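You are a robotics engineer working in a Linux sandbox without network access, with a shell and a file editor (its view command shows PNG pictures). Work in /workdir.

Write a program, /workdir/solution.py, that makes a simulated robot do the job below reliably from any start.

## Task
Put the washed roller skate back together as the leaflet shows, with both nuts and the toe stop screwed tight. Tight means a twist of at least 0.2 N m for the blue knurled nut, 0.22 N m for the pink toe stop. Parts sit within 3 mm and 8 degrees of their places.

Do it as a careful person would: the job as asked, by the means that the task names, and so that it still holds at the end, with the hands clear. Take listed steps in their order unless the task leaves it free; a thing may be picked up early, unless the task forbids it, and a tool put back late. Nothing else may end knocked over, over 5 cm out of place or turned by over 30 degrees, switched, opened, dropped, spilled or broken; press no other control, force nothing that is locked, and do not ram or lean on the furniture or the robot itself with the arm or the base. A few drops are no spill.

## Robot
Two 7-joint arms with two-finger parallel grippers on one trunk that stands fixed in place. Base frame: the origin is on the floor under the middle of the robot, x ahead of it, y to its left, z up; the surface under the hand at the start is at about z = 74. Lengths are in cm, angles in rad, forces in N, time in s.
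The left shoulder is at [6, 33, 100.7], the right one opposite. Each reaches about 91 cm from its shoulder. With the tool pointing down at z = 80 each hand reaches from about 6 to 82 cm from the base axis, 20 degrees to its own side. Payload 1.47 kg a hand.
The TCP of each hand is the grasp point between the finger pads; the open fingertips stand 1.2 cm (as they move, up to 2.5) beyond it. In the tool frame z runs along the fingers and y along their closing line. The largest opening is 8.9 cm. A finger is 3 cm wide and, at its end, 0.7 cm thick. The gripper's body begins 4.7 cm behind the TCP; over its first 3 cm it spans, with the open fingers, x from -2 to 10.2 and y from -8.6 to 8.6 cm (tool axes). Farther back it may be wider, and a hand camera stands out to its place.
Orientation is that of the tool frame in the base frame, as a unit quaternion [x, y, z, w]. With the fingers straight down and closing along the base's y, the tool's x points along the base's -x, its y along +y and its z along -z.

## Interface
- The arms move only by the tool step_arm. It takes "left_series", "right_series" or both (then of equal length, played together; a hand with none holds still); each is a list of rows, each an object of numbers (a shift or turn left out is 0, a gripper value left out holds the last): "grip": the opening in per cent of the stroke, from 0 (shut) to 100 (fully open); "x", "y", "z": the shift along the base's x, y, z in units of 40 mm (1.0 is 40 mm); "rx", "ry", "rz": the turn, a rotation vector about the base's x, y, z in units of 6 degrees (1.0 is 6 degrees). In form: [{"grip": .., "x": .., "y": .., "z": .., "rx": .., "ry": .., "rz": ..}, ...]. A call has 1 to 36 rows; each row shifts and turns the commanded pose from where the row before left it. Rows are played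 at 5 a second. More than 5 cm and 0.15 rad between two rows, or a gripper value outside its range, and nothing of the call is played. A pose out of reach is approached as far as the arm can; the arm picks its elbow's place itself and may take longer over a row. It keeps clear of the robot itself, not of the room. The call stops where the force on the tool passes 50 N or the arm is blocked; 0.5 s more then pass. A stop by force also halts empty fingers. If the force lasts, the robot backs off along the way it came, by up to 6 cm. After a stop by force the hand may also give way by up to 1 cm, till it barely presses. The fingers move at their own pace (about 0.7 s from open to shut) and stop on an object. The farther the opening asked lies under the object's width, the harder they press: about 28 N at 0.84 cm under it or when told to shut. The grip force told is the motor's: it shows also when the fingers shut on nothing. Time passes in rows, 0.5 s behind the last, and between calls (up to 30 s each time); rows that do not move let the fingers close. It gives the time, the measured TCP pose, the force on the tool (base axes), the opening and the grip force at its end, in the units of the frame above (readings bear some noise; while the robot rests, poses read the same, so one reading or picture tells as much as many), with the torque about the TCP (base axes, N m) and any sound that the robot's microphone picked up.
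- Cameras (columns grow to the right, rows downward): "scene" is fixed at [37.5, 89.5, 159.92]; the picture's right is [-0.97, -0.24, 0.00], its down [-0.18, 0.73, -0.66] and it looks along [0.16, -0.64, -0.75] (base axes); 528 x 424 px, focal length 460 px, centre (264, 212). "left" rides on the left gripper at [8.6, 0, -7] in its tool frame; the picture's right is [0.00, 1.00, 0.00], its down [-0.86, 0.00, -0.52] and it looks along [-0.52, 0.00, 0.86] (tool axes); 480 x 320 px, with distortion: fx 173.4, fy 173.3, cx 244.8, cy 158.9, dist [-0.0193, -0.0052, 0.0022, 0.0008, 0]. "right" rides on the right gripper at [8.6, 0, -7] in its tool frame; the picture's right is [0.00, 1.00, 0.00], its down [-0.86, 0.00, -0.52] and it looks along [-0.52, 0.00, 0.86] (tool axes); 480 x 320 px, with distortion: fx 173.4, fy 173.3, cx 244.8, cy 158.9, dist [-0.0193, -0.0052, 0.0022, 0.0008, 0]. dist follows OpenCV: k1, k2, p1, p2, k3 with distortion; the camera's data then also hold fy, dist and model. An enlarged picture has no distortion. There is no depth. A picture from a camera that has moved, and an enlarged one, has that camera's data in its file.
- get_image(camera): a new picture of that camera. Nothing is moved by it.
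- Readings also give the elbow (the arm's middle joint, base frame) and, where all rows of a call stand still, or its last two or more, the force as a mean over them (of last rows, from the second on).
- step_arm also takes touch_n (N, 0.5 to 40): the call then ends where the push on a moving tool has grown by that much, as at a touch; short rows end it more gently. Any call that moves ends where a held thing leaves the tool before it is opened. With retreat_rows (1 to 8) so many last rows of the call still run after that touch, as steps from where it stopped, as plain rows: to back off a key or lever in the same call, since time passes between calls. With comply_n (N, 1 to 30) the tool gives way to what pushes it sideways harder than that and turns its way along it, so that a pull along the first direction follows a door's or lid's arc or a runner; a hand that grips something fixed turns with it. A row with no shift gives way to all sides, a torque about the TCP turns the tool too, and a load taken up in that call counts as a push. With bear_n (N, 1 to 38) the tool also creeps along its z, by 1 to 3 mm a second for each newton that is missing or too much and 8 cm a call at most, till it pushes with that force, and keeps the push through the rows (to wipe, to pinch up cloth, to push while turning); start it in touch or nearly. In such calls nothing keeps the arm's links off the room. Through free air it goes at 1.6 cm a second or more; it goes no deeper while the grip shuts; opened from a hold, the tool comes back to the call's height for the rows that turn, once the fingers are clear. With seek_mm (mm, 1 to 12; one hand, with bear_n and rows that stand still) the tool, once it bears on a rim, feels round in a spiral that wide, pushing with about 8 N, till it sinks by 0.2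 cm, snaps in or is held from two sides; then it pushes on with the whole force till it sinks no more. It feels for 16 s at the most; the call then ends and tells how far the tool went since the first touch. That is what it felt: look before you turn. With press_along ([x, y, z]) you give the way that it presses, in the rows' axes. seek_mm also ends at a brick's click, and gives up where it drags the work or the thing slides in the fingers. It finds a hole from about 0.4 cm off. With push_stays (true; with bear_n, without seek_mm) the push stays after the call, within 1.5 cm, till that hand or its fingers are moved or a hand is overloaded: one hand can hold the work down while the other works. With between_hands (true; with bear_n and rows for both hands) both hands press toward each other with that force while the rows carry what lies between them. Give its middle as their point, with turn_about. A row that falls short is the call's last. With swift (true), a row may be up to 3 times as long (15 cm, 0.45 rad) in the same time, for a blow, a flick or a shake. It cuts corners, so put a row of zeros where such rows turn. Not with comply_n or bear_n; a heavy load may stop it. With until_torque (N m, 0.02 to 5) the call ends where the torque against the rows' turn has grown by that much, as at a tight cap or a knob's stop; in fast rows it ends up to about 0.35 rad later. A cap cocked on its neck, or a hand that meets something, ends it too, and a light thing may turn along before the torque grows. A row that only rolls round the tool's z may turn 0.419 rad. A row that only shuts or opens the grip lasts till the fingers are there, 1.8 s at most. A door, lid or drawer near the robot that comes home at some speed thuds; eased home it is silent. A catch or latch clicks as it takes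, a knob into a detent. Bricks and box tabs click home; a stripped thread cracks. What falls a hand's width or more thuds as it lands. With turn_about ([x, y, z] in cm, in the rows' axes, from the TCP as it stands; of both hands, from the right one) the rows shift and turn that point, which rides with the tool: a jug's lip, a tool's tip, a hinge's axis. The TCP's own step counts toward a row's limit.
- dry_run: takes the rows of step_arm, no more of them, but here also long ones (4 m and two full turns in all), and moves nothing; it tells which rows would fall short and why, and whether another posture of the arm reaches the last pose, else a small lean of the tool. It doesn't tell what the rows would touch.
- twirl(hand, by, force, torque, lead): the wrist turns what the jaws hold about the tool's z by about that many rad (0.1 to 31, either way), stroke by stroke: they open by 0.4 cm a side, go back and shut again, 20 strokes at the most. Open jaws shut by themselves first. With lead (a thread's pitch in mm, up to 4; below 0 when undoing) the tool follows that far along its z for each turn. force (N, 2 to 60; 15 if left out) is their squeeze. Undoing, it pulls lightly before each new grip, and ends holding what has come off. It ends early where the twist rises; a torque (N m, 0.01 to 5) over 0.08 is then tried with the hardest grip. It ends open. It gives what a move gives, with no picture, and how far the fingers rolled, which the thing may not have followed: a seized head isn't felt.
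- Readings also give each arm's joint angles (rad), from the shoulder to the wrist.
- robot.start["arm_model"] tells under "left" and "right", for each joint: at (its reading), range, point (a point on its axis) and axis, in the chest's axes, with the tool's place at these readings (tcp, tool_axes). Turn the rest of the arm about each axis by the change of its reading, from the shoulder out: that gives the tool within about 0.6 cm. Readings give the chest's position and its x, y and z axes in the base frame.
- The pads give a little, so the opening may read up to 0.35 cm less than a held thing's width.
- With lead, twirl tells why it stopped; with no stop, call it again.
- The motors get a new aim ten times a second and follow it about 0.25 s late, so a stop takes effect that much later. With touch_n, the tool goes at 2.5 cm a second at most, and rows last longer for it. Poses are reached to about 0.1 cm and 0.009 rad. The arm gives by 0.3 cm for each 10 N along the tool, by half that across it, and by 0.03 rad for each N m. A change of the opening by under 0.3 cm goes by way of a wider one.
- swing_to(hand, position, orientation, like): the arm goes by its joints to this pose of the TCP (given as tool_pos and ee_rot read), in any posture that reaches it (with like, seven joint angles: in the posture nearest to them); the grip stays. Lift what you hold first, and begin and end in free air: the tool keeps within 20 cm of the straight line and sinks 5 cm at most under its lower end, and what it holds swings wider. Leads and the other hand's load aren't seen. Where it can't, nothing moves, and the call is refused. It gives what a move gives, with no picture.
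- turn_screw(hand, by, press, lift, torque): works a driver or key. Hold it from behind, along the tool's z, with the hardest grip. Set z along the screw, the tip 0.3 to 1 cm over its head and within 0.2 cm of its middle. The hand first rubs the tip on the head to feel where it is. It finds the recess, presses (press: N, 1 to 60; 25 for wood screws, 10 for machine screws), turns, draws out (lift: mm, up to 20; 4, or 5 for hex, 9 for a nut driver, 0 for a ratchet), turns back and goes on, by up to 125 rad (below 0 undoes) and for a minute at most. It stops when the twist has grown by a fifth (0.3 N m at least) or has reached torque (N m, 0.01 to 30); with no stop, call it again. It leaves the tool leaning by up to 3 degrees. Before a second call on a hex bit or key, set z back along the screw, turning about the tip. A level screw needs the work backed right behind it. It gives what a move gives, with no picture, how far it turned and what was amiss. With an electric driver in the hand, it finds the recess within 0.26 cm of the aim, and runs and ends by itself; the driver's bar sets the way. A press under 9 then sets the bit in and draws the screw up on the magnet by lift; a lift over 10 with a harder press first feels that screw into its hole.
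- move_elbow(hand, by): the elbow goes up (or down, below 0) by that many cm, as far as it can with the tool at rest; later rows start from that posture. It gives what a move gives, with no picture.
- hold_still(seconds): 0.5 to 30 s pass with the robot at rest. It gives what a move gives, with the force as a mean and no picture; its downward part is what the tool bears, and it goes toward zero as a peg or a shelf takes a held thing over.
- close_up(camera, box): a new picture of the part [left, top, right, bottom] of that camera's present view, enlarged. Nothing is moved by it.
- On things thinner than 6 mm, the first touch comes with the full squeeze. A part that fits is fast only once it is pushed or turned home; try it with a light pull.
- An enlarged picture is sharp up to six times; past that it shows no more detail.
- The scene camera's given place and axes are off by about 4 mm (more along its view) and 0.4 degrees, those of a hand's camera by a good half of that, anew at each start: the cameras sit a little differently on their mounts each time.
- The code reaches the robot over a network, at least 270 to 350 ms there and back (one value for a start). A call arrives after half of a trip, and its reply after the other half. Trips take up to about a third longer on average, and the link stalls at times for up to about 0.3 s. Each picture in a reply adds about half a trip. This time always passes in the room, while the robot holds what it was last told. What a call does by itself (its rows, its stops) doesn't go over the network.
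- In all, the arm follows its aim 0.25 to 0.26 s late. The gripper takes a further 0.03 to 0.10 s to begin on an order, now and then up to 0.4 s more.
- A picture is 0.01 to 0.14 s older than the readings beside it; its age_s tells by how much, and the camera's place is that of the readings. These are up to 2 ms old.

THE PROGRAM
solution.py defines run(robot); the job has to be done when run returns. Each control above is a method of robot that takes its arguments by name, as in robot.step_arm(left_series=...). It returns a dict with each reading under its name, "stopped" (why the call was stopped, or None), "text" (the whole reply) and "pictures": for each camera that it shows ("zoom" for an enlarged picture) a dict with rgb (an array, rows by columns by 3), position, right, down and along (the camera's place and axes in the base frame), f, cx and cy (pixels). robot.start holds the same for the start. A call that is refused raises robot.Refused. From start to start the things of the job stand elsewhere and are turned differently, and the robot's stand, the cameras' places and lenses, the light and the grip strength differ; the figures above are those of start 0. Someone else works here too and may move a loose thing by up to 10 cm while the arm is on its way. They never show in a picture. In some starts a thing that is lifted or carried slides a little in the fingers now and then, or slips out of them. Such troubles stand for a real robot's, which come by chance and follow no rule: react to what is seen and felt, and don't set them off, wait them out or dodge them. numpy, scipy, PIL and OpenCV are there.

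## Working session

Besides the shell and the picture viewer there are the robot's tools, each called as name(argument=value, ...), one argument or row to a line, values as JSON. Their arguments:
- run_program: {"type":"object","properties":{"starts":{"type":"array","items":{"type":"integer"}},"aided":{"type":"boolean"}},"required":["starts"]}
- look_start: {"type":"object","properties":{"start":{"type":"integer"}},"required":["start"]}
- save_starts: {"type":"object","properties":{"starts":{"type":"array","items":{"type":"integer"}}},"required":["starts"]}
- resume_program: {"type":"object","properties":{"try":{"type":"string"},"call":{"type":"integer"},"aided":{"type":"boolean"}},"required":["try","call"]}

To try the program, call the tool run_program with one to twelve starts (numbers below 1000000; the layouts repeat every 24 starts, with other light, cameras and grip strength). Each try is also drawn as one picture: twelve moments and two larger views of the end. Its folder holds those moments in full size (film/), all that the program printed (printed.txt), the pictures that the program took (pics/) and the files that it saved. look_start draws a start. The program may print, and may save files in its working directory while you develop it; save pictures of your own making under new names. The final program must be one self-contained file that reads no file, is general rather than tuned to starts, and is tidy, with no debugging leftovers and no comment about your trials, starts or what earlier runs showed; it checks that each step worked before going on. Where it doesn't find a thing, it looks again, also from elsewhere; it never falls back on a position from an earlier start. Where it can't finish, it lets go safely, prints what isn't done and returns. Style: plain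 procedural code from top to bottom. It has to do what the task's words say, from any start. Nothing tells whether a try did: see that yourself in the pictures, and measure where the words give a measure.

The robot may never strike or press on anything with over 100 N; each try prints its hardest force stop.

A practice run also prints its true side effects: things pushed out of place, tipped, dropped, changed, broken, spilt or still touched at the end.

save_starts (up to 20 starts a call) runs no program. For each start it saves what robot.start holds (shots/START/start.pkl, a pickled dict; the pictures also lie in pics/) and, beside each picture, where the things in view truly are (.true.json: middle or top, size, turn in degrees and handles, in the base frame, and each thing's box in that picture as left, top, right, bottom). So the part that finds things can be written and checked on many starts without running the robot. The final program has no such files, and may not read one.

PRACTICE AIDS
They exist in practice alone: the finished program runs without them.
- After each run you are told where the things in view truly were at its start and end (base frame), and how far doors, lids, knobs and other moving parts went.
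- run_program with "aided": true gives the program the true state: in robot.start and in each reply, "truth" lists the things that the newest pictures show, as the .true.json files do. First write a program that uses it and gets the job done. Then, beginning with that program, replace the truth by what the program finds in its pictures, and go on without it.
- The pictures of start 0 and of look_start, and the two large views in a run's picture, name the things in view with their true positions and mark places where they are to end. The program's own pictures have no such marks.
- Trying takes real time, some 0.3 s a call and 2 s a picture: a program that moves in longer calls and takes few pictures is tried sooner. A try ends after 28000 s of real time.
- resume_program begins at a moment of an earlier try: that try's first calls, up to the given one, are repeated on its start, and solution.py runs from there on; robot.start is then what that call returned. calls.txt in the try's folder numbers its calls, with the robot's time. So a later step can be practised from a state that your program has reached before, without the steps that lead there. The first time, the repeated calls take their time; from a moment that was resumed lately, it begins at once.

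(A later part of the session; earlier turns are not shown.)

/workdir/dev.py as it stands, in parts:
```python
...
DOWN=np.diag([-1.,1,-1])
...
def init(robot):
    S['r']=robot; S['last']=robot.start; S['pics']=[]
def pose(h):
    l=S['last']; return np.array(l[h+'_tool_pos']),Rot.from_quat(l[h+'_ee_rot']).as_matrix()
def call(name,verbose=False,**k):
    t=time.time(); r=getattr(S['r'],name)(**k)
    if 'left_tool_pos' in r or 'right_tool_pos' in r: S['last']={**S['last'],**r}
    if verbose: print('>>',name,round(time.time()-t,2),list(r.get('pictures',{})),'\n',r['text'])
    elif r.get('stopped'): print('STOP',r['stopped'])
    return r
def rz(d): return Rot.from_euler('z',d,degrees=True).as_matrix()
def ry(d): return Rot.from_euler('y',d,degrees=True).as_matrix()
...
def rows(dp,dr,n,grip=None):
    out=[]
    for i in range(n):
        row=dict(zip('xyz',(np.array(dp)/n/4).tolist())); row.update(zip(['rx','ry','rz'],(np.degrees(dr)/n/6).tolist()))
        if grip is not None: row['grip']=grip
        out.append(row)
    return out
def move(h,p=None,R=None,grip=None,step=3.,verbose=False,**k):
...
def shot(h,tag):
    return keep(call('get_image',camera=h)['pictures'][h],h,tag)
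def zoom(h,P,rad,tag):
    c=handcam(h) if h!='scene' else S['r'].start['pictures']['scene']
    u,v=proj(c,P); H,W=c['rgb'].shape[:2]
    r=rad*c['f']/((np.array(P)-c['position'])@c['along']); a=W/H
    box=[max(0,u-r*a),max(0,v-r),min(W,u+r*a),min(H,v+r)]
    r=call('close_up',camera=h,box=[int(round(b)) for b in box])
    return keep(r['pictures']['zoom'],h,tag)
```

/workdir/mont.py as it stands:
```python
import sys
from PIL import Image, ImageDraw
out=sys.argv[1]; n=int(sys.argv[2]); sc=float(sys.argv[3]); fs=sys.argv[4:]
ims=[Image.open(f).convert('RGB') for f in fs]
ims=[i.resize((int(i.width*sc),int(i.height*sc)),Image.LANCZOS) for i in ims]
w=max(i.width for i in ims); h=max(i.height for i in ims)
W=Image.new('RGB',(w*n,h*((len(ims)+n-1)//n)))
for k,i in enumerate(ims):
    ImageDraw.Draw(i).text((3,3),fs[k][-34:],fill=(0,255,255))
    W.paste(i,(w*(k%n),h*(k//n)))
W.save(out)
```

View /workdir/v/a.png

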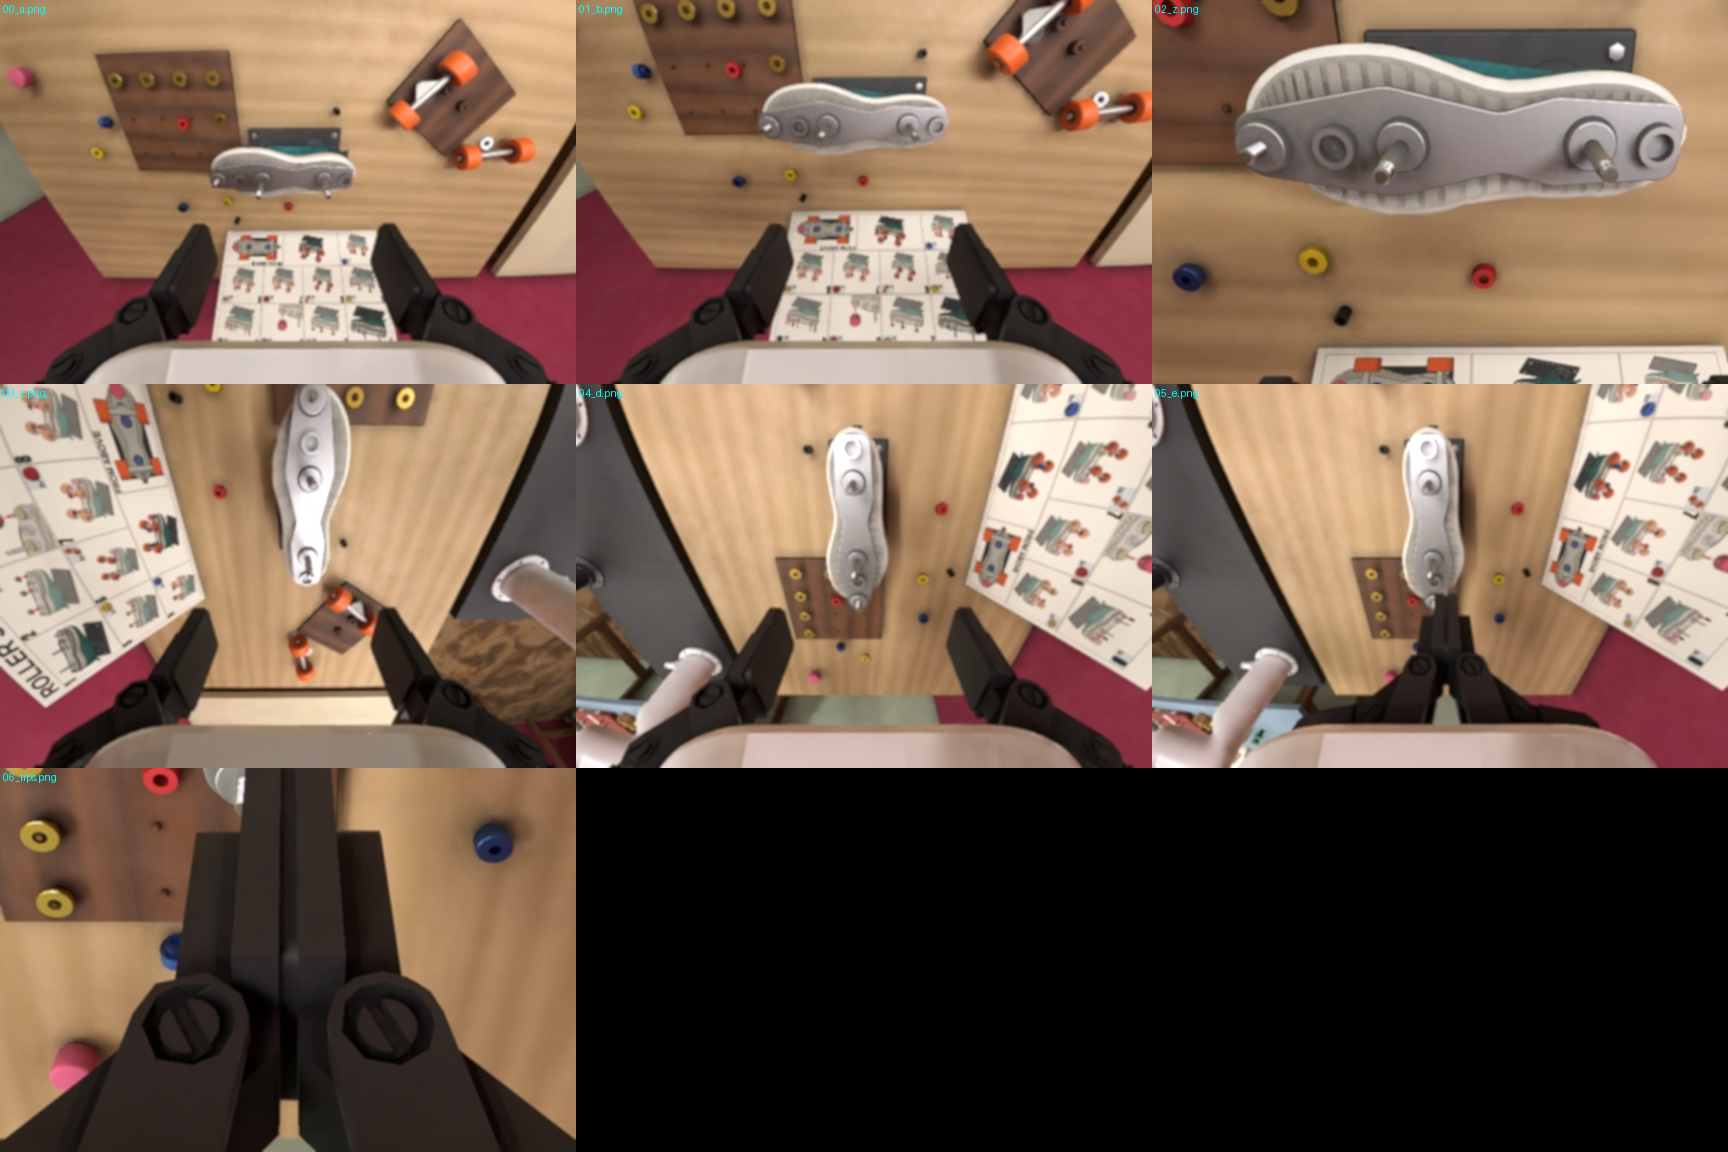

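```bash
cd /workdir; cat > solution.py <<'E'
import sys; sys.path.insert(0,'/workdir')
from dev import *
def run(robot):
    init(robot)
    h='right'
    # toe stop
    move(h,[38,-38.5,100],rz(-20)@DOWN)
    move(h,[30,-36,80],rz(-20)@DOWN)
    zoom(h,[41.6,-38.5,75.4],2.6,'toe')
    for g in (100,60,40,27,15,0):
        move(h,[30,-36,77.5],rz(-20)@DOWN,grip=g); move(h,grip=g)
        move(h,[30,-36,74.5],step=0.1,touch_n=2)
        r=call('hold_still',seconds=0.5); print('TOUCH',g,r['right_gripper_width'],r['right_tool_pos'],r['right_mean force'])
        move(h,[30,-36,77.5])
    move(h,[35,-36,90],grip=100)
    move(h,[49,-28,82],rz(-20)@DOWN)
    zoom(h,[57.9,-30.1,74.6],2.5,'yellow')
    zoom(h,[51.1,-24.4,75.2],2.0,'nutside')
    move(h,[57,-27,82],rz(-20)@DOWN)
    zoom(h,[51.1,-24.4,75.2],2.0,'nutside2')
    zoom(h,[57.9,-30.1,74.6],2.0,'yellow2')
    move(h,[66,-16,82],rz(0)@DOWN)
    move(h,[68,-14,78],rz(0)@DOWN)
    zoom(h,[73.3,-14.1,74.9],2.0,'nut')
    move(h,[60,-16,90],rz(0)@DOWN)
    move(h,[46,-10,84],rz(0)@DOWN)
    move(h,[46,-10,80],rz(0)@DOWN)
    zoom(h,[51.6,-7.8,75.5],2.0,'red')
    zoom(h,[43.3,-12.4,76],2.0,'washer')
    move(h,[38,-12,80],rz(0)@DOWN)
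    zoom(h,[43.3,-12.4,76],2.0,'washer2')
    move(h,[35,-30,105],rz(-20)@DOWN)
    h='left'
    move(h,[42,24,90],DOWN)
    move(h,[43,24,79],DOWN)
    zoom(h,[49.6,23.6,74.9],2.0,'cup')
    move(h,[43,24,100],DOWN)
    move(h,[50,15,98],DOWN)
    shot(h,'skateside')
    for y in (0,7,21): zoom(h,[61,y,92],4,'pin')
    move(h,[50,15,108],DOWN)
    T=np.array([57.5,58,76.6])
    move(h,[50,50,100],rz(60)@DOWN)
    for a,d in ((60,0),(100,0),(145,-3),(190,8),(190,-8),(280,0),(370,-8),(370,0)):
        R=rz(a)@DOWN
        move(h,T+[0,0,7.5]-R[:,0]*d,R)
        zoom(h,T,5.5,'truck')
E
```

```text
(no output)
```

run_program(
  starts=[1],
)

```text
start 1: the program ran to its end; ended at 120 s after 78 calls; force stops 0; side effects: none; picture: runs/005_start1/film.png
truly, at the start (base frame, cm): brass washer middle [43.4, 0.0, 76.0], turned -90.0 degrees; brass washer middle [43.3, -6.2, 76.0], turned -90.0 degrees; brass washer middle [43.3, -12.4, 76.0], turned -90.0 degrees; brass washer middle [43.3, -18.6, 76.0], turned -90.0 degrees; brass washer middle [50.9, 0.0, 76.0], turned -90.0 degrees; pivot cup middle [77.7, -0.5, 74.9], turned 83.0 degrees; yellow barrel cushion middle [71.7, -2.2, 74.6], turned -152.0 degrees; red cone cushion middle [51.6, -7.8, 75.5], turned 100.0 degrees; wheeled truck middle [57.5, 58.0, 76.6], turned 10.0 degrees; pivot cup middle [49.6, 23.6, 74.9], turned 60.0 degrees; yellow barrel cushion middle [57.9, -30.1, 74.6], turned -51.0 degrees; red cone cushion middle [73.6, 13.4, 74.5], turned -64.0 degrees; wheeled truck middle [46.0, 39.8, 77.6], turned -129.0 degrees; blue knurled nut middle [73.3, -14.1, 74.9], turned 8.0 degrees; blue knurled nut middle [51.1, -24.4, 75.2], turned 0.0 degrees; pink toe stop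 middle [41.6, -38.5, 75.4], turned 180.0 degrees
truly, at the end (base frame, cm): brass washer middle [43.4, 0.0, 76.0], turned -90.0 degrees; brass washer middle [43.3, -6.2, 76.0], turned -90.0 degrees; brass washer middle [43.3, -12.4, 76.0], turned -90.0 degrees; brass washer middle [43.3, -18.6, 76.0], turned -90.0 degrees; brass washer middle [50.9, 0.0, 76.0], turned -90.0 degrees; pivot cup middle [77.7, -0.5, 74.9], turned 83.0 degrees; yellow barrel cushion middle [71.7, -2.2, 74.6], turned -152.0 degrees; red cone cushion middle [51.6, -7.8, 75.5], turned 100.0 degrees; wheeled truck middle [57.5, 58.0, 76.6], turned 10.0 degrees; pivot cup middle [49.6, 23.6, 74.9], turned 60.0 degrees; yellow barrel cushion middle [57.9, -30.1, 74.6], turned -51.0 degrees; red cone cushion middle [73.6, 13.4, 74.5], turned -64.0 degrees; wheeled truck middle [46.0, 39.8, 77.6], turned -129.0 degrees; blue knurled nut middle [73.3, -14.1, 74.9], turned 8.0 degrees; blue knurled nut middle [51.1, -24.4, 75.2], turned 0.0 degrees; pink toe stop middle [41.6, -38.5, 75.4], turned 180.0 degrees
ove right [ 35. -30. 105.] err [-0.26  0.19 -0.04] [0.002 0.01  0.003] q [0.588, -0.698, -0.342, 2.363, -0.213, 1.459, -2.449] F [-0.8, -0.7, -0.7] w 8.88 0.1 t 79.4
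move left [42. 24. 90.] err [-0.12 -0.06  0.09] [0.    0.002 0.002] q [0.983, -0.323, -0.716, 2.492, -0.264, 0.915, -2.683] F [0.0, 0.9, -0.6] w 8.89 0.1 t 82.0
move left [43. 24. 79.] err [ 0.02  0.16 -0.2 ] [0.    0.002 0.   ] q [1.045, 0.089, -0.796, 2.569, 0.129, 0.515, -3.002] F [0.5, 0.2, 0.6] w 8.89 0.0 t 83.8
move left [ 43.  24. 100.] err [ 0.15 -0.24  0.27] [-0.002 -0.002  0.002] q [1.028, -0.417, -0.679, 2.25, -0.272, 1.234, -2.656] F [-0.3, -0.2, 0.6] w 8.89 0.1 t 86.8
move left [50. 15. 98.] err [-0.02 -0.02 -0.07] [0.002 0.002 0.002] q [1.122, 0.016, -0.738, 1.991, 0.012, 1.14, -2.761] F [-0.2, -0.3, -0.7] w 8.89 0.0 t 88.6
move left [ 50.  15. 108.] err [-0.06  0.14 -0.16] [-0.004 -0.006 -0.01 ] q [1.101, -0.026, -0.705, 1.745, -0.016, 1.412, -2.751] F [-0.2, -0.5, 0.1] w 8.89 0.0 t 92.3
move left [ 50.  50. 100.] err [ 0.   -0.06  0.11] [-0.     0.004  0.007] q [0.738, -0.026, -1.094, 1.955, -0.028, 1.203, -2.433] F [-0.8, 0.4, -0.1] w 8.89 0.1 t 95.7
move left [57.5 58.  84.1] err [ 0.14 -0.07 -0.07] [ 0.001 -0.002 -0.003] q [0.255, 0.668, -0.857, 1.742, 0.59, 1.005, -2.922] F [0.2, -0.4, 1.0] w 8.89 0.1 t 98.7
move left [57.5 58.  84.1] err [0.   0.05 0.07] [-0.004  0.001  0.002] q [0.325, 0.731, -0.967, 1.73, 0.686, 1.059, -2.276] F [0.3, -0.8, -0.7] w 8.89 0.1 t 102.0
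move left [59.957 56.279 84.1  ] err [ 0.053 -0.059  0.08 ] [ 0.001  0.004 -0.   ] q [0.401, 0.864, -1.079, 1.641, 0.819, 1.157, -1.497] F [0.8, 0.3, -0.9] w 8.89 0.0 t 104.5
move left [49.622 56.611 84.1  ] err [-0.152 -0.131 -0.12 ] [ 0.001 -0.008 -0.002] q [0.684, 0.796, -1.349, 2.058, 0.915, 1.084, -0.942] F [0.3, 0.0, -0.8] w 8.89 0.0 t 107.1
move left [65.378 59.389 84.1  ] err [-0.008  0.011  0.19 ] [ 0.003  0.008 -0.004] q [0.208, 1.058, -1.077, 1.271, 0.904, 1.321, -0.67] F [-0.5, 0.2, -1.6] w 8.89 0.1 t 109.6
move left [57.5 58.  84.1] err [ 0.09 -0.01 -0.26] [ 0.003 -0.005  0.005] q [0.511, 1.082, -1.356, 1.698, 1.101, 1.316, 0.675] F [-0.2, 0.3, -0.3] w 8.89 0.1 t 113.4
move left [49.622 56.611 84.1  ] err [0.008 0.189 0.08 ] [-0.006 -0.003  0.002] q [0.712, 1.178, -1.566, 2.005, 1.216, 1.407, 2.056] F [-0.9, -0.6, 0.6] w 8.89 0.1 t 117.2
move left [57.5 58.  84.1] err [0.06 0.15 0.09] [-0.     0.002 -0.002] q [0.522, 1.215, -1.477, 1.676, 1.222, 1.447, 2.201] F [0.2, -0.2, 0.9] w 8.89 0.1 t 119.4
```

```bash
cd /workdir/runs/005_start1; grep 'TOUCH\|STOP' printed.txt | cut -c1-200; python3 /workdir/mont.py /workdir/v/a.png 4 1 0*.png 1[0-3]*.png;  python3 /workdir/mont.py /workdir/v/b.png 4 1 *truck.png
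```

```text
STOP stopped in row 21 (right hand): the force on the tool changed by as much as was asked; the commanded pose now lies on the row's line, as far along as the tool got
TOUCH 100 8.9 [29.89, -36.03, 75.24] [-0.09, 0.28, 0.61]
STOP stopped in row 14 (right hand): the force on the tool changed by as much as was asked; the commanded pose now lies on the row's line, as far along as the tool got
TOUCH 60 5.27 [30.15, -35.91, 76.26] [-0.01, 0.11, -0.17]
STOP stopped in row 12 (right hand): the force on the tool changed by as much as was asked; the commanded pose now lies on the row's line, as far along as the tool got
TOUCH 40 3.59 [29.89, -35.87, 76.46] [-0.12, 0.2, 0.08]
STOP stopped in row 10 (right hand): the force on the tool changed by as much as was asked; the commanded pose now lies on the row's line, as far along as the tool got
TOUCH 27 2.42 [30.03, -35.94, 76.52] [-0.35, 0.23, 0.02]
STOP stopped in row 12 (right hand): the force on the tool changed by as much as was asked; the commanded pose now lies on the row's line, as far along as the tool got
TOUCH 15 1.27 [30.04, -36.1, 76.52] [0.32, -0.14, 0.35]
STOP stopped in row 12 (right hand): the force on the tool changed by as much as was asked; the commanded pose now lies on the row's line, as far along as the tool got
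TOUCH 0 0.01 [30.11, -35.88, 76.45] [0.12, 0.06, 0.11]
```

View /workdir/v/a.png

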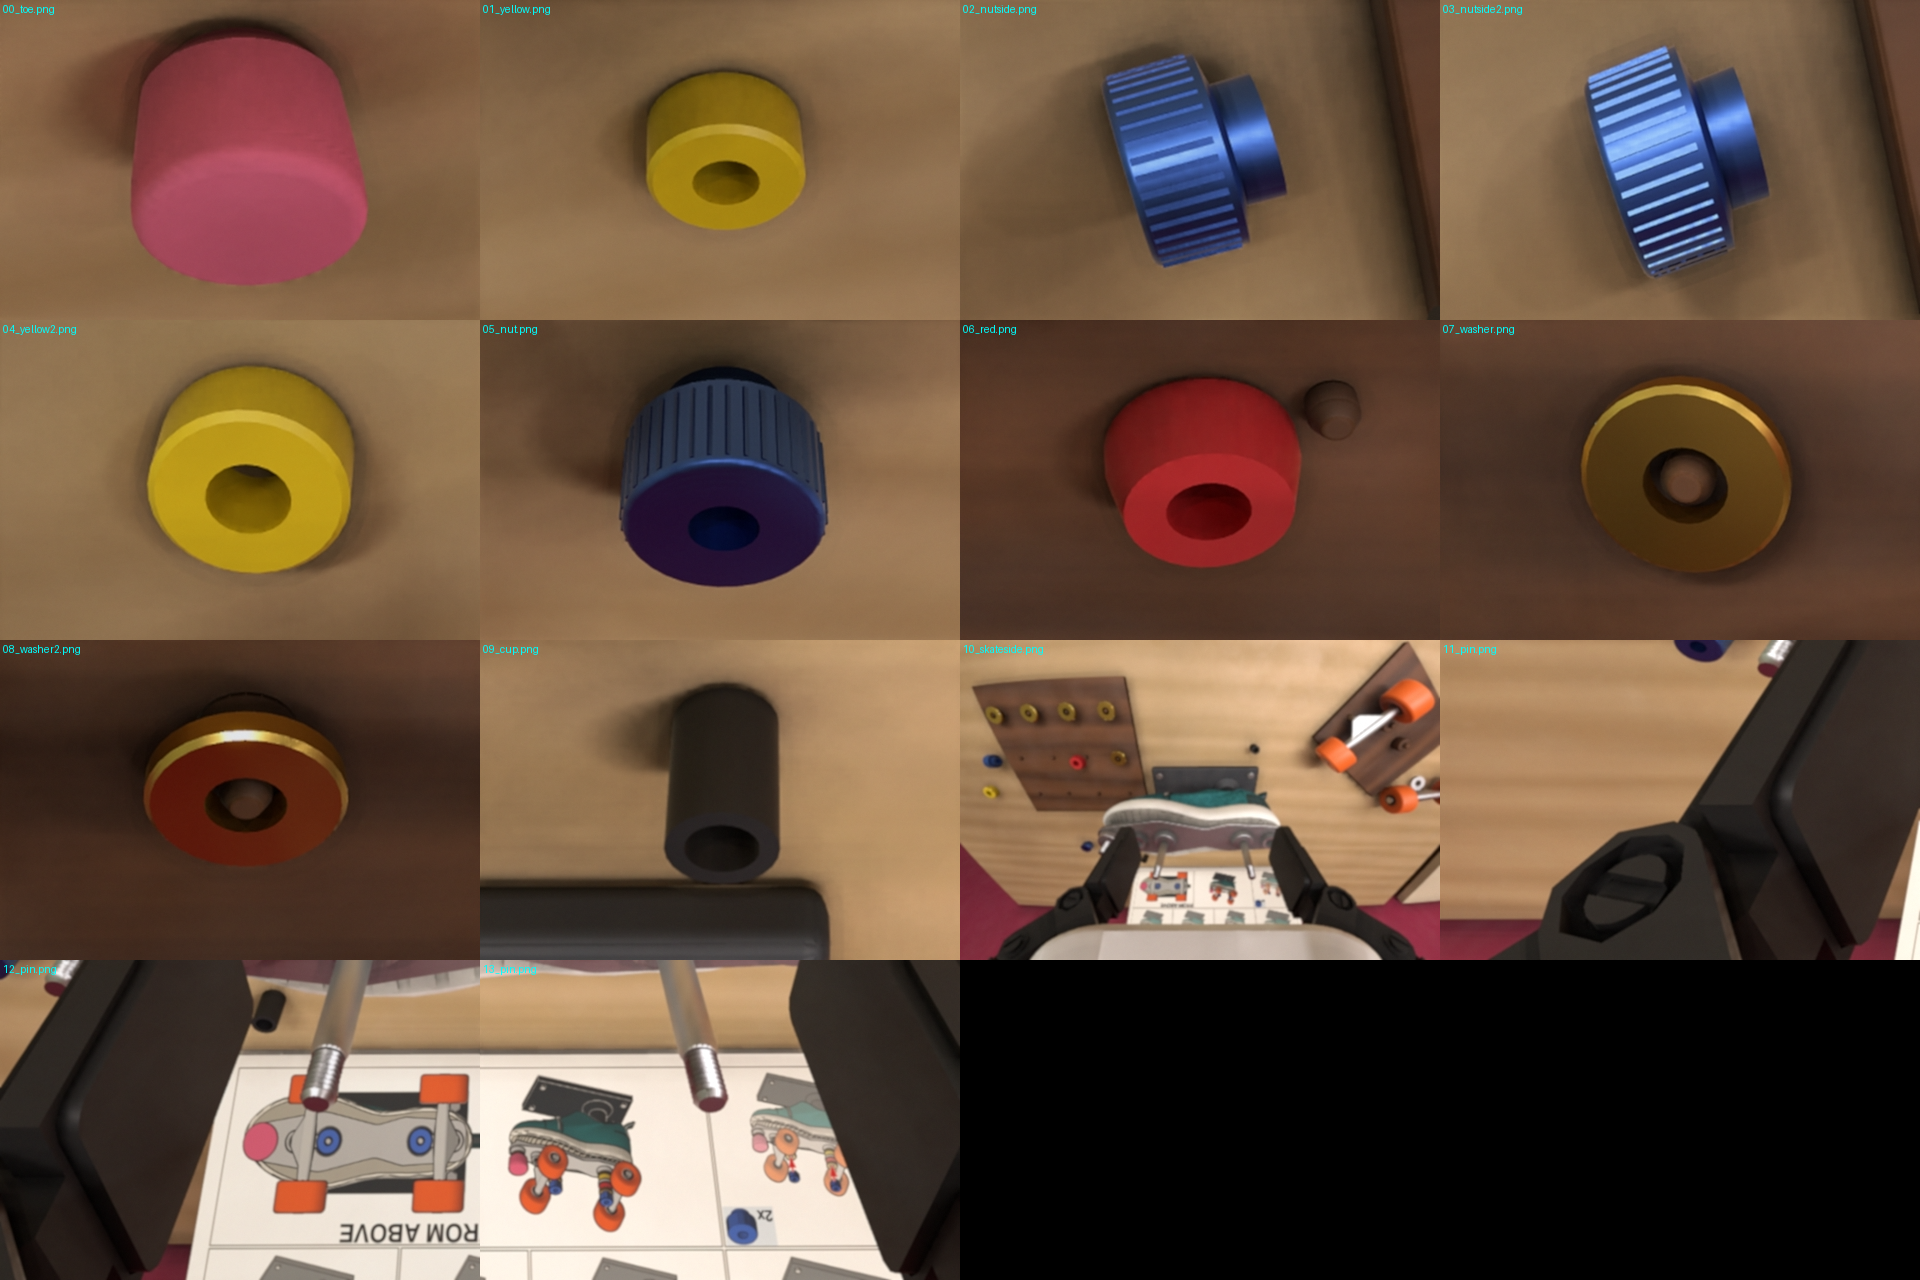

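View /workdir/v/b.png

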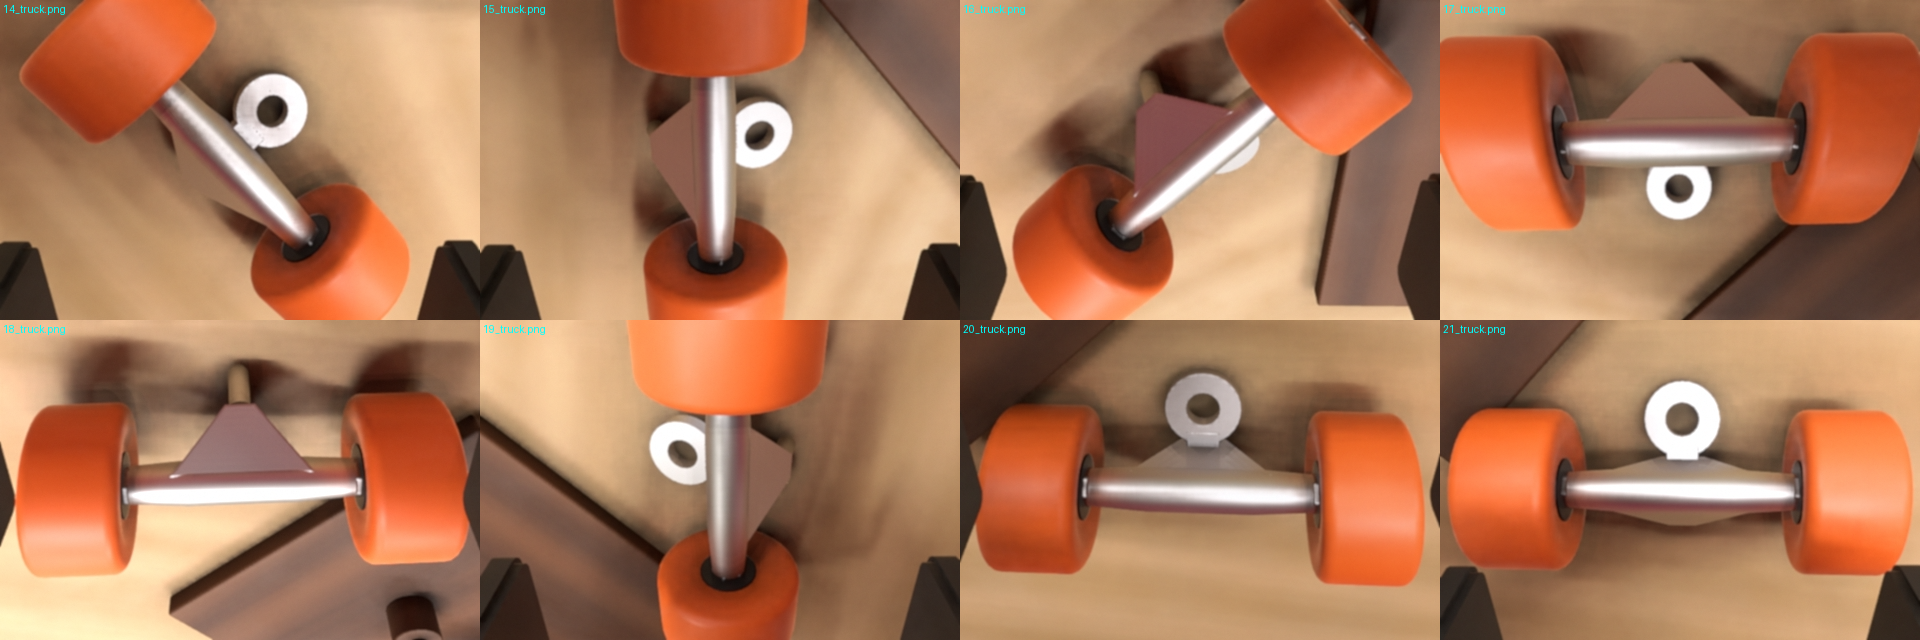

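```bash
cd /workdir; cat > solution.py <<'E'
import sys; sys.path.insert(0,'/workdir')
from dev import *
def run(robot):
    init(robot)
    move('right',[25,-55,112],rz(-120)@DOWN)
    h='left'
    move(h,[55,15,106],rz(90)@DOWN)
    # small steps
    for d in [0,0.02,0.02,0.02,0.05,0.05,0.1,-0.02,-0.02,-0.05,-0.05,-0.1,-0.1,0.3,-0.3]:
        p0,R0=pose(h); r=call('step_arm',left_series=rows([d,d,0],[0,0,0],1)); p1,R1=pose(h)
        print('small',d,p1-p0,p1,Rot.from_matrix(R1@R0.T).as_rotvec(),r['clock'])
    def views(tag):
        for y in (3,21): zoom(h,[60,y,90],4.5,tag)
    for a,t,p in [(10,0,[60,12,102]),(90,0,[60,18,101]),(135,0,[59,14,102]),(180,0,[61,12,100]),(180,31,[57,12,101]),(180,-15,[59,12,104]),(270,0,[60,6,101]),(320,0,[58,12,101])]:
        move(h,p,rz(a)@ry(t)@DOWN)
        r=call('move_elbow',hand=h,by=20); print('elbow',r['left_joint angles'],r['left_elbow'],r['clock'],r['left_tool_pos'])
        views(f'a{a}_{t}')
    r=call('swing_to',True,hand=h,position=[40,50,110],orientation=Rot.from_matrix(rz(200)@DOWN).as_quat().tolist(),like=[-0.45,0,0,1.8,0,1.4,0])
    shot(h,'open')
    move(h,[30,30,85])
    shot(h,'open')
    zoom(h,pose(h)[0]+pose(h)[1]@[0,5,0],3,'fr');zoom(h,pose(h)[0]+pose(h)[1]@[0,-5,0],3,'fl')
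    for g in (100,35,0):
        move(h,[35,40,92],rz(135)@DOWN,grip=g);move(h,grip=g)
        zoom('scene',pose(h)[0]+[0,0,7],13,'hand')
    move(h,[35,40,92],rz(45)@DOWN,grip=35)
    zoom('scene',pose(h)[0]+[0,0,10],16,'hand')
E
```

```text
(no output)
```

run_program(
  starts=[1],
)

```text
start 1: the program ran to its end; ended at 85 s after 66 calls; force stops 0; side effects: none; picture: runs/006_start1/film.png
truly, at the start (base frame, cm): brass washer middle [43.4, 0.0, 76.0], turned -90.0 degrees; brass washer middle [43.3, -6.2, 76.0], turned -90.0 degrees; brass washer middle [43.3, -12.4, 76.0], turned -90.0 degrees; brass washer middle [43.3, -18.6, 76.0], turned -90.0 degrees; brass washer middle [50.9, 0.0, 76.0], turned -90.0 degrees; pivot cup middle [77.7, -0.5, 74.9], turned 83.0 degrees; yellow barrel cushion middle [71.7, -2.2, 74.6], turned -152.0 degrees; red cone cushion middle [51.6, -7.8, 75.5], turned 100.0 degrees; wheeled truck middle [57.5, 58.0, 76.6], turned 10.0 degrees; pivot cup middle [49.6, 23.6, 74.9], turned 60.0 degrees; yellow barrel cushion middle [57.9, -30.1, 74.6], turned -51.0 degrees; red cone cushion middle [73.6, 13.4, 74.5], turned -64.0 degrees; wheeled truck middle [46.0, 39.8, 77.6], turned -129.0 degrees; blue knurled nut middle [73.3, -14.1, 74.9], turned 8.0 degrees; blue knurled nut middle [51.1, -24.4, 75.2], turned 0.0 degrees; pink toe stop middle [41.6, -38.5, 75.4], turned 180.0 degrees
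truly, at the end (base frame, cm): brass washer middle [43.3, -18.6, 76.0], turned -90.0 degrees; wheeled truck middle [57.5, 58.0, 76.6], turned 10.0 degrees; yellow barrel cushion middle [57.9, -30.1, 74.6], turned -51.0 degrees; red cone cushion middle [73.6, 13.4, 74.5], turned -64.0 degrees; wheeled truck middle [46.0, 39.8, 77.6], turned -129.0 degrees; blue knurled nut middle [73.3, -14.1, 74.9], turned 8.0 degrees; blue knurled nut middle [51.1, -24.4, 75.2], turned 0.0 degrees; pink toe stop middle [41.6, -38.5, 75.4], turned 180.0 degrees; truck rest middle [46.7, 46.4, 75.6], turned -126.0 degrees
2, 0.333, 1.415, 1.85] F [-0.5, 0.3, 0.4] w 8.89 0.0 t 53.7
elbow [0.836, 0.503, -0.525, 1.306, 0.246, 1.398, 1.894] [20.09, 21.35, 124.11] 55.0 [59.92, 6.08, 100.99]
move left [ 58.  12. 101.] err [-0.07 -0.13 -0.11] [-0.004 -0.005  0.004] q [0.951, 0.353, -0.689, 1.553, 0.232, 1.314, 2.683] F [-0.7, -0.1, 0.3] w 8.89 0.0 t 58.2
elbow [0.531, 0.29, -0.169, 1.555, 0.049, 1.299, 2.8] [18.07, 26.95, 127.42] 59.8 [57.94, 11.86, 100.97]
>> swing_to 2.61 [] 
 clock: 65.8
left_tool_pos: [40.0, 49.97, 110.05]
left_ee_rot: [0.985, 0.173, 0.002, 0.0]
left_contact_force: [0.3, -1.1, -1.0]
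left_wrist_torque: [0.02, 0.01, 0.04]
left_gripper_width: 8.89
left_grip_force: 0.0
left_joint angles: [-0.438, -0.328, -0.019, 1.991, -0.005, 1.477, -0.11]
left_elbow: [1.93, 31.07, 130.28]
right_tool_pos: [24.9, -55.33, 111.98]
right_ee_rot: [0.867, 0.499, 0.001, 0.0]
right_contact_force: [0.0, 0.8, 0.5]
right_wrist_torque: [-0.01, 0.0, -0.03]
right_gripper_width: 8.9
right_grip_force: 0.0
right_joint angles: [0.155, -0.82, -0.588, 2.112, -0.422, 1.742, -1.393]
right_elbow: [-11.56, -38.39, 123.61]
chest position: [-0.0, -0.01, 100.7]
chest axes: [[1.0, 0.0, 0.0], [0.0, 1.0, 0.0], [0.0, 0.0, 1.0]]
move left [30. 30. 85.] err [-0.02  0.18 -0.16] [0.002 0.    0.   ] q [-0.145, -0.689, 0.318, 2.974, 0.262, 0.848, 0.274] F [1.0, -0.6, 0.0] w 8.89 0.1 t 69.8
move left [35. 40. 92.] err [ 0.11 -0.15  0.12] [-0.002  0.001 -0.   ] q [-0.12, -0.55, -0.106, 2.677, -0.063, 1.014, -0.962] F [-0.6, 0.6, -0.5] w 8.89 0.1 t 74.0
move left [35.11 39.85 92.12] err [-0.02 -0.02 -0.04] [0.003 0.001 0.004] q [-0.12, -0.55, -0.105, 2.679, -0.063, 1.014, -0.958] F [-0.5, -0.2, 0.2] w 8.89 0.0 t 75.1
move left [35. 40. 92.] err [ 0.01 -0.08 -0.01] [-0.002  0.001 -0.005] q [-0.12, -0.553, -0.108, 2.683, -0.066, 1.011, -0.969] F [0.5, 0.5, -0.3] w 3.09 0.0 t 76.8
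move left [35.01 39.92 91.99] err [ 0.01 -0.01  0.01] [ 0.003  0.001 -0.   ] q [-0.12, -0.552, -0.108, 2.683, -0.066, 1.012, -0.969] F [0.0, -0.1, 0.1] w 3.09 0.0 t 77.8
move left [35. 40. 92.] err [-0.04  0.1   0.01] [0.001 0.002 0.004] q [-0.126, -0.552, -0.11, 2.683, -0.068, 1.012, -0.965] F [-0.4, -0.4, -0.2] w 0.0 20.6 t 79.9
move left [34.96 40.1  92.01] err [ 0.    0.   -0.01] [0. 0. 0.] q [-0.126, -0.552, -0.11, 2.683, -0.068, 1.012, -0.965] F [-0.3, 1.0, 0.1] w 0.0 20.5 t 80.9
move left [35. 40. 92.] err [-0.02 -0.04  0.04] [-0.002 -0.001 -0.008] q [0.209, -0.604, -0.422, 2.677, -0.271, 1.04, -2.368] F [0.5, 0.2, 0.3] w 3.06 0.1 t 84.7
```

```bash
cd /workdir/runs/006_start1; head -30 printed.txt | cut -c1-170; python3 /workdir/mont.py /workdir/v/a.png 4 1 *_a*.png;  python3 /workdir/mont.py /workdir/v/b.png 4 0.95 17*.png *fr.png *fl.png *hand.png
```

```text
move right [ 25. -55. 112.] err [-0.12 -0.35 -0.03] [ 0.001 -0.002  0.   ] q [0.14, -0.813, -0.581, 2.114, -0.415, 1.737, -1.405] F [0.3, 0.2, 0.1] w 8.9 0.2 t 3.7
move left [ 55.  15. 106.] err [0.14 0.   0.26] [ 0.     0.003 -0.001] q [0.819, 0.178, -0.524, 1.576, 0.091, 1.415, -1.286] F [-0.6, 0.6, 0.0] w 8.89 0.0 t 7.0
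small 0 [-0.04 -0.04 -0.02] [ 55.1   14.96 106.24] [0. 0. 0.] 8.1
small 0.02 [0. 0. 0.] [ 55.1   14.96 106.24] [0. 0. 0.] 9.1
small 0.02 [ 0.07  0.07 -0.11] [ 55.17  15.03 106.13] [0. 0. 0.] 10.2
small 0.02 [ 0.   -0.01  0.01] [ 55.17  15.02 106.14] [0. 0. 0.] 11.2
small 0.05 [ 0.    0.01 -0.13] [ 55.17  15.03 106.01] [0. 0. 0.] 12.2
small 0.05 [0.08 0.09 0.04] [ 55.25  15.12 106.05] [0. 0. 0.] 13.3
small 0.1 [ 0.07  0.06 -0.03] [ 55.32  15.18 106.02] [0. 0. 0.] 14.3
small -0.02 [-0.01 -0.02  0.  ] [ 55.31  15.16 106.02] [0. 0. 0.] 15.4
small -0.02 [0. 0. 0.] [ 55.31  15.16 106.02] [0. 0. 0.] 16.4
small -0.05 [-0.11 -0.09  0.02] [ 55.2   15.07 106.04] [0. 0. 0.] 17.4
small -0.05 [0.01 0.01 0.  ] [ 55.21  15.08 106.04] [0. 0. 0.] 18.5
small -0.1 [-0.06 -0.11  0.09] [ 55.15  14.97 106.13] [0. 0. 0.] 19.5
small -0.1 [-0.15 -0.13 -0.01] [ 55.    14.84 106.12] [0. 0. 0.] 20.6
small 0.3 [0.33 0.31 0.05] [ 55.33  15.15 106.17] [0. 0. 0.] 21.6
small -0.3 [-0.31 -0.42 -0.14] [ 55.02  14.73 106.03] [0. 0. 0.] 22.6
move left [ 60.  12. 102.] err [0.02 0.14 0.01] [-0.002  0.004  0.006] q [0.654, 0.38, -0.368, 1.417, 0.14, 1.37, -2.679] F [0.3, 0.1, -0.8] w 8.89 0.0 t 25.7
elbow [0.654, 0.382, -0.368, 1.415, 0.14, 1.372, -2.677] [19.48, 25.12, 126.3] 26.8 [60.06, 12.13, 102.04]
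move left [ 60.  18. 101.] err [-0.18  0.14 -0.05] [-0.003  0.    -0.006] q [0.759, 0.326, -0.59, 1.56, 0.187, 1.311, -1.431] F [-0.3, 0.2, -0.6] w 8.89 0.0 t 30.8
elbow [0.759, 0.326, -0.59, 1.559, 0.187, 1.311, -1.433] [17.62, 25.81, 127.09] 31.9 [59.83, 18.14, 101.0]
move left [ 59.  14. 102.] err [-0.04 -0.17  0.21] [-0.001  0.003  0.006] q [0.904, 0.372, -0.696, 1.492, 0.243, 1.37, -0.588] F [0.1, -1.0, 0.4] w 8.89 0.2 t 35.0
elbow [0.616, 0.316, -0.328, 1.496, 0.103, 1.353, -0.503] [18.42, 26.56, 127.06] 36.5 [58.95, 13.88, 102.2]
move left [ 61.  12. 100.] err [ 0.    0.08 -0.14] [ 0.002  0.004 -0.002] q [0.672, 0.424, -0.401, 1.422, 0.166, 1.332, 0.26] F [-0.1, -0.2, -0.9] w 8.89 0.0 t 39.5
elbow [0.672, 0.424, -0.4, 1.424, 0.164, 1.33, 0.26] [20.33, 24.28, 125.3] 40.6 [60.98, 12.08, 99.84]
move left [ 57.  12. 101.] err [-0.08 -0.05  0.1 ] [-0.001  0.003  0.004] q [0.866, -0.058, -0.415, 2.159, -0.457, 0.588, 0.773] F [-0.1, 0.1, 0.2] w 8.89 0.1 t 43.4
elbow [0.866, -0.058, -0.415, 2.157, -0.456, 0.59, 0.771] [9.51, 31.84, 130.03] 44.5 [56.96, 11.97, 101.1]
move left [ 59.  12. 104.] err [ 0.26  0.12 -0.12] [-0.003 -0.003 -0.006] q [0.534, 0.663, -0.386, 0.904, 0.295, 1.861, 0.239] F [-1.1, -0.4, 0.5] w 8.89 0.0 t 48.3
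elbow [0.534, 0.663, -0.386, 0.904, 0.295, 1.861, 0.239] [25.57, 23.63, 120.6] 49.5 [59.27, 12.1, 103.88]
move left [ 60.   6. 101.] err [-0.13  0.07 -0.01] [0.001 0.001 0.003] q [0.941, 0.539, -0.686, 1.302, 0.333, 1.415, 1.85] F [-0.5, 0.3, 0.4] w 8.89 0.0 t 53.7
```

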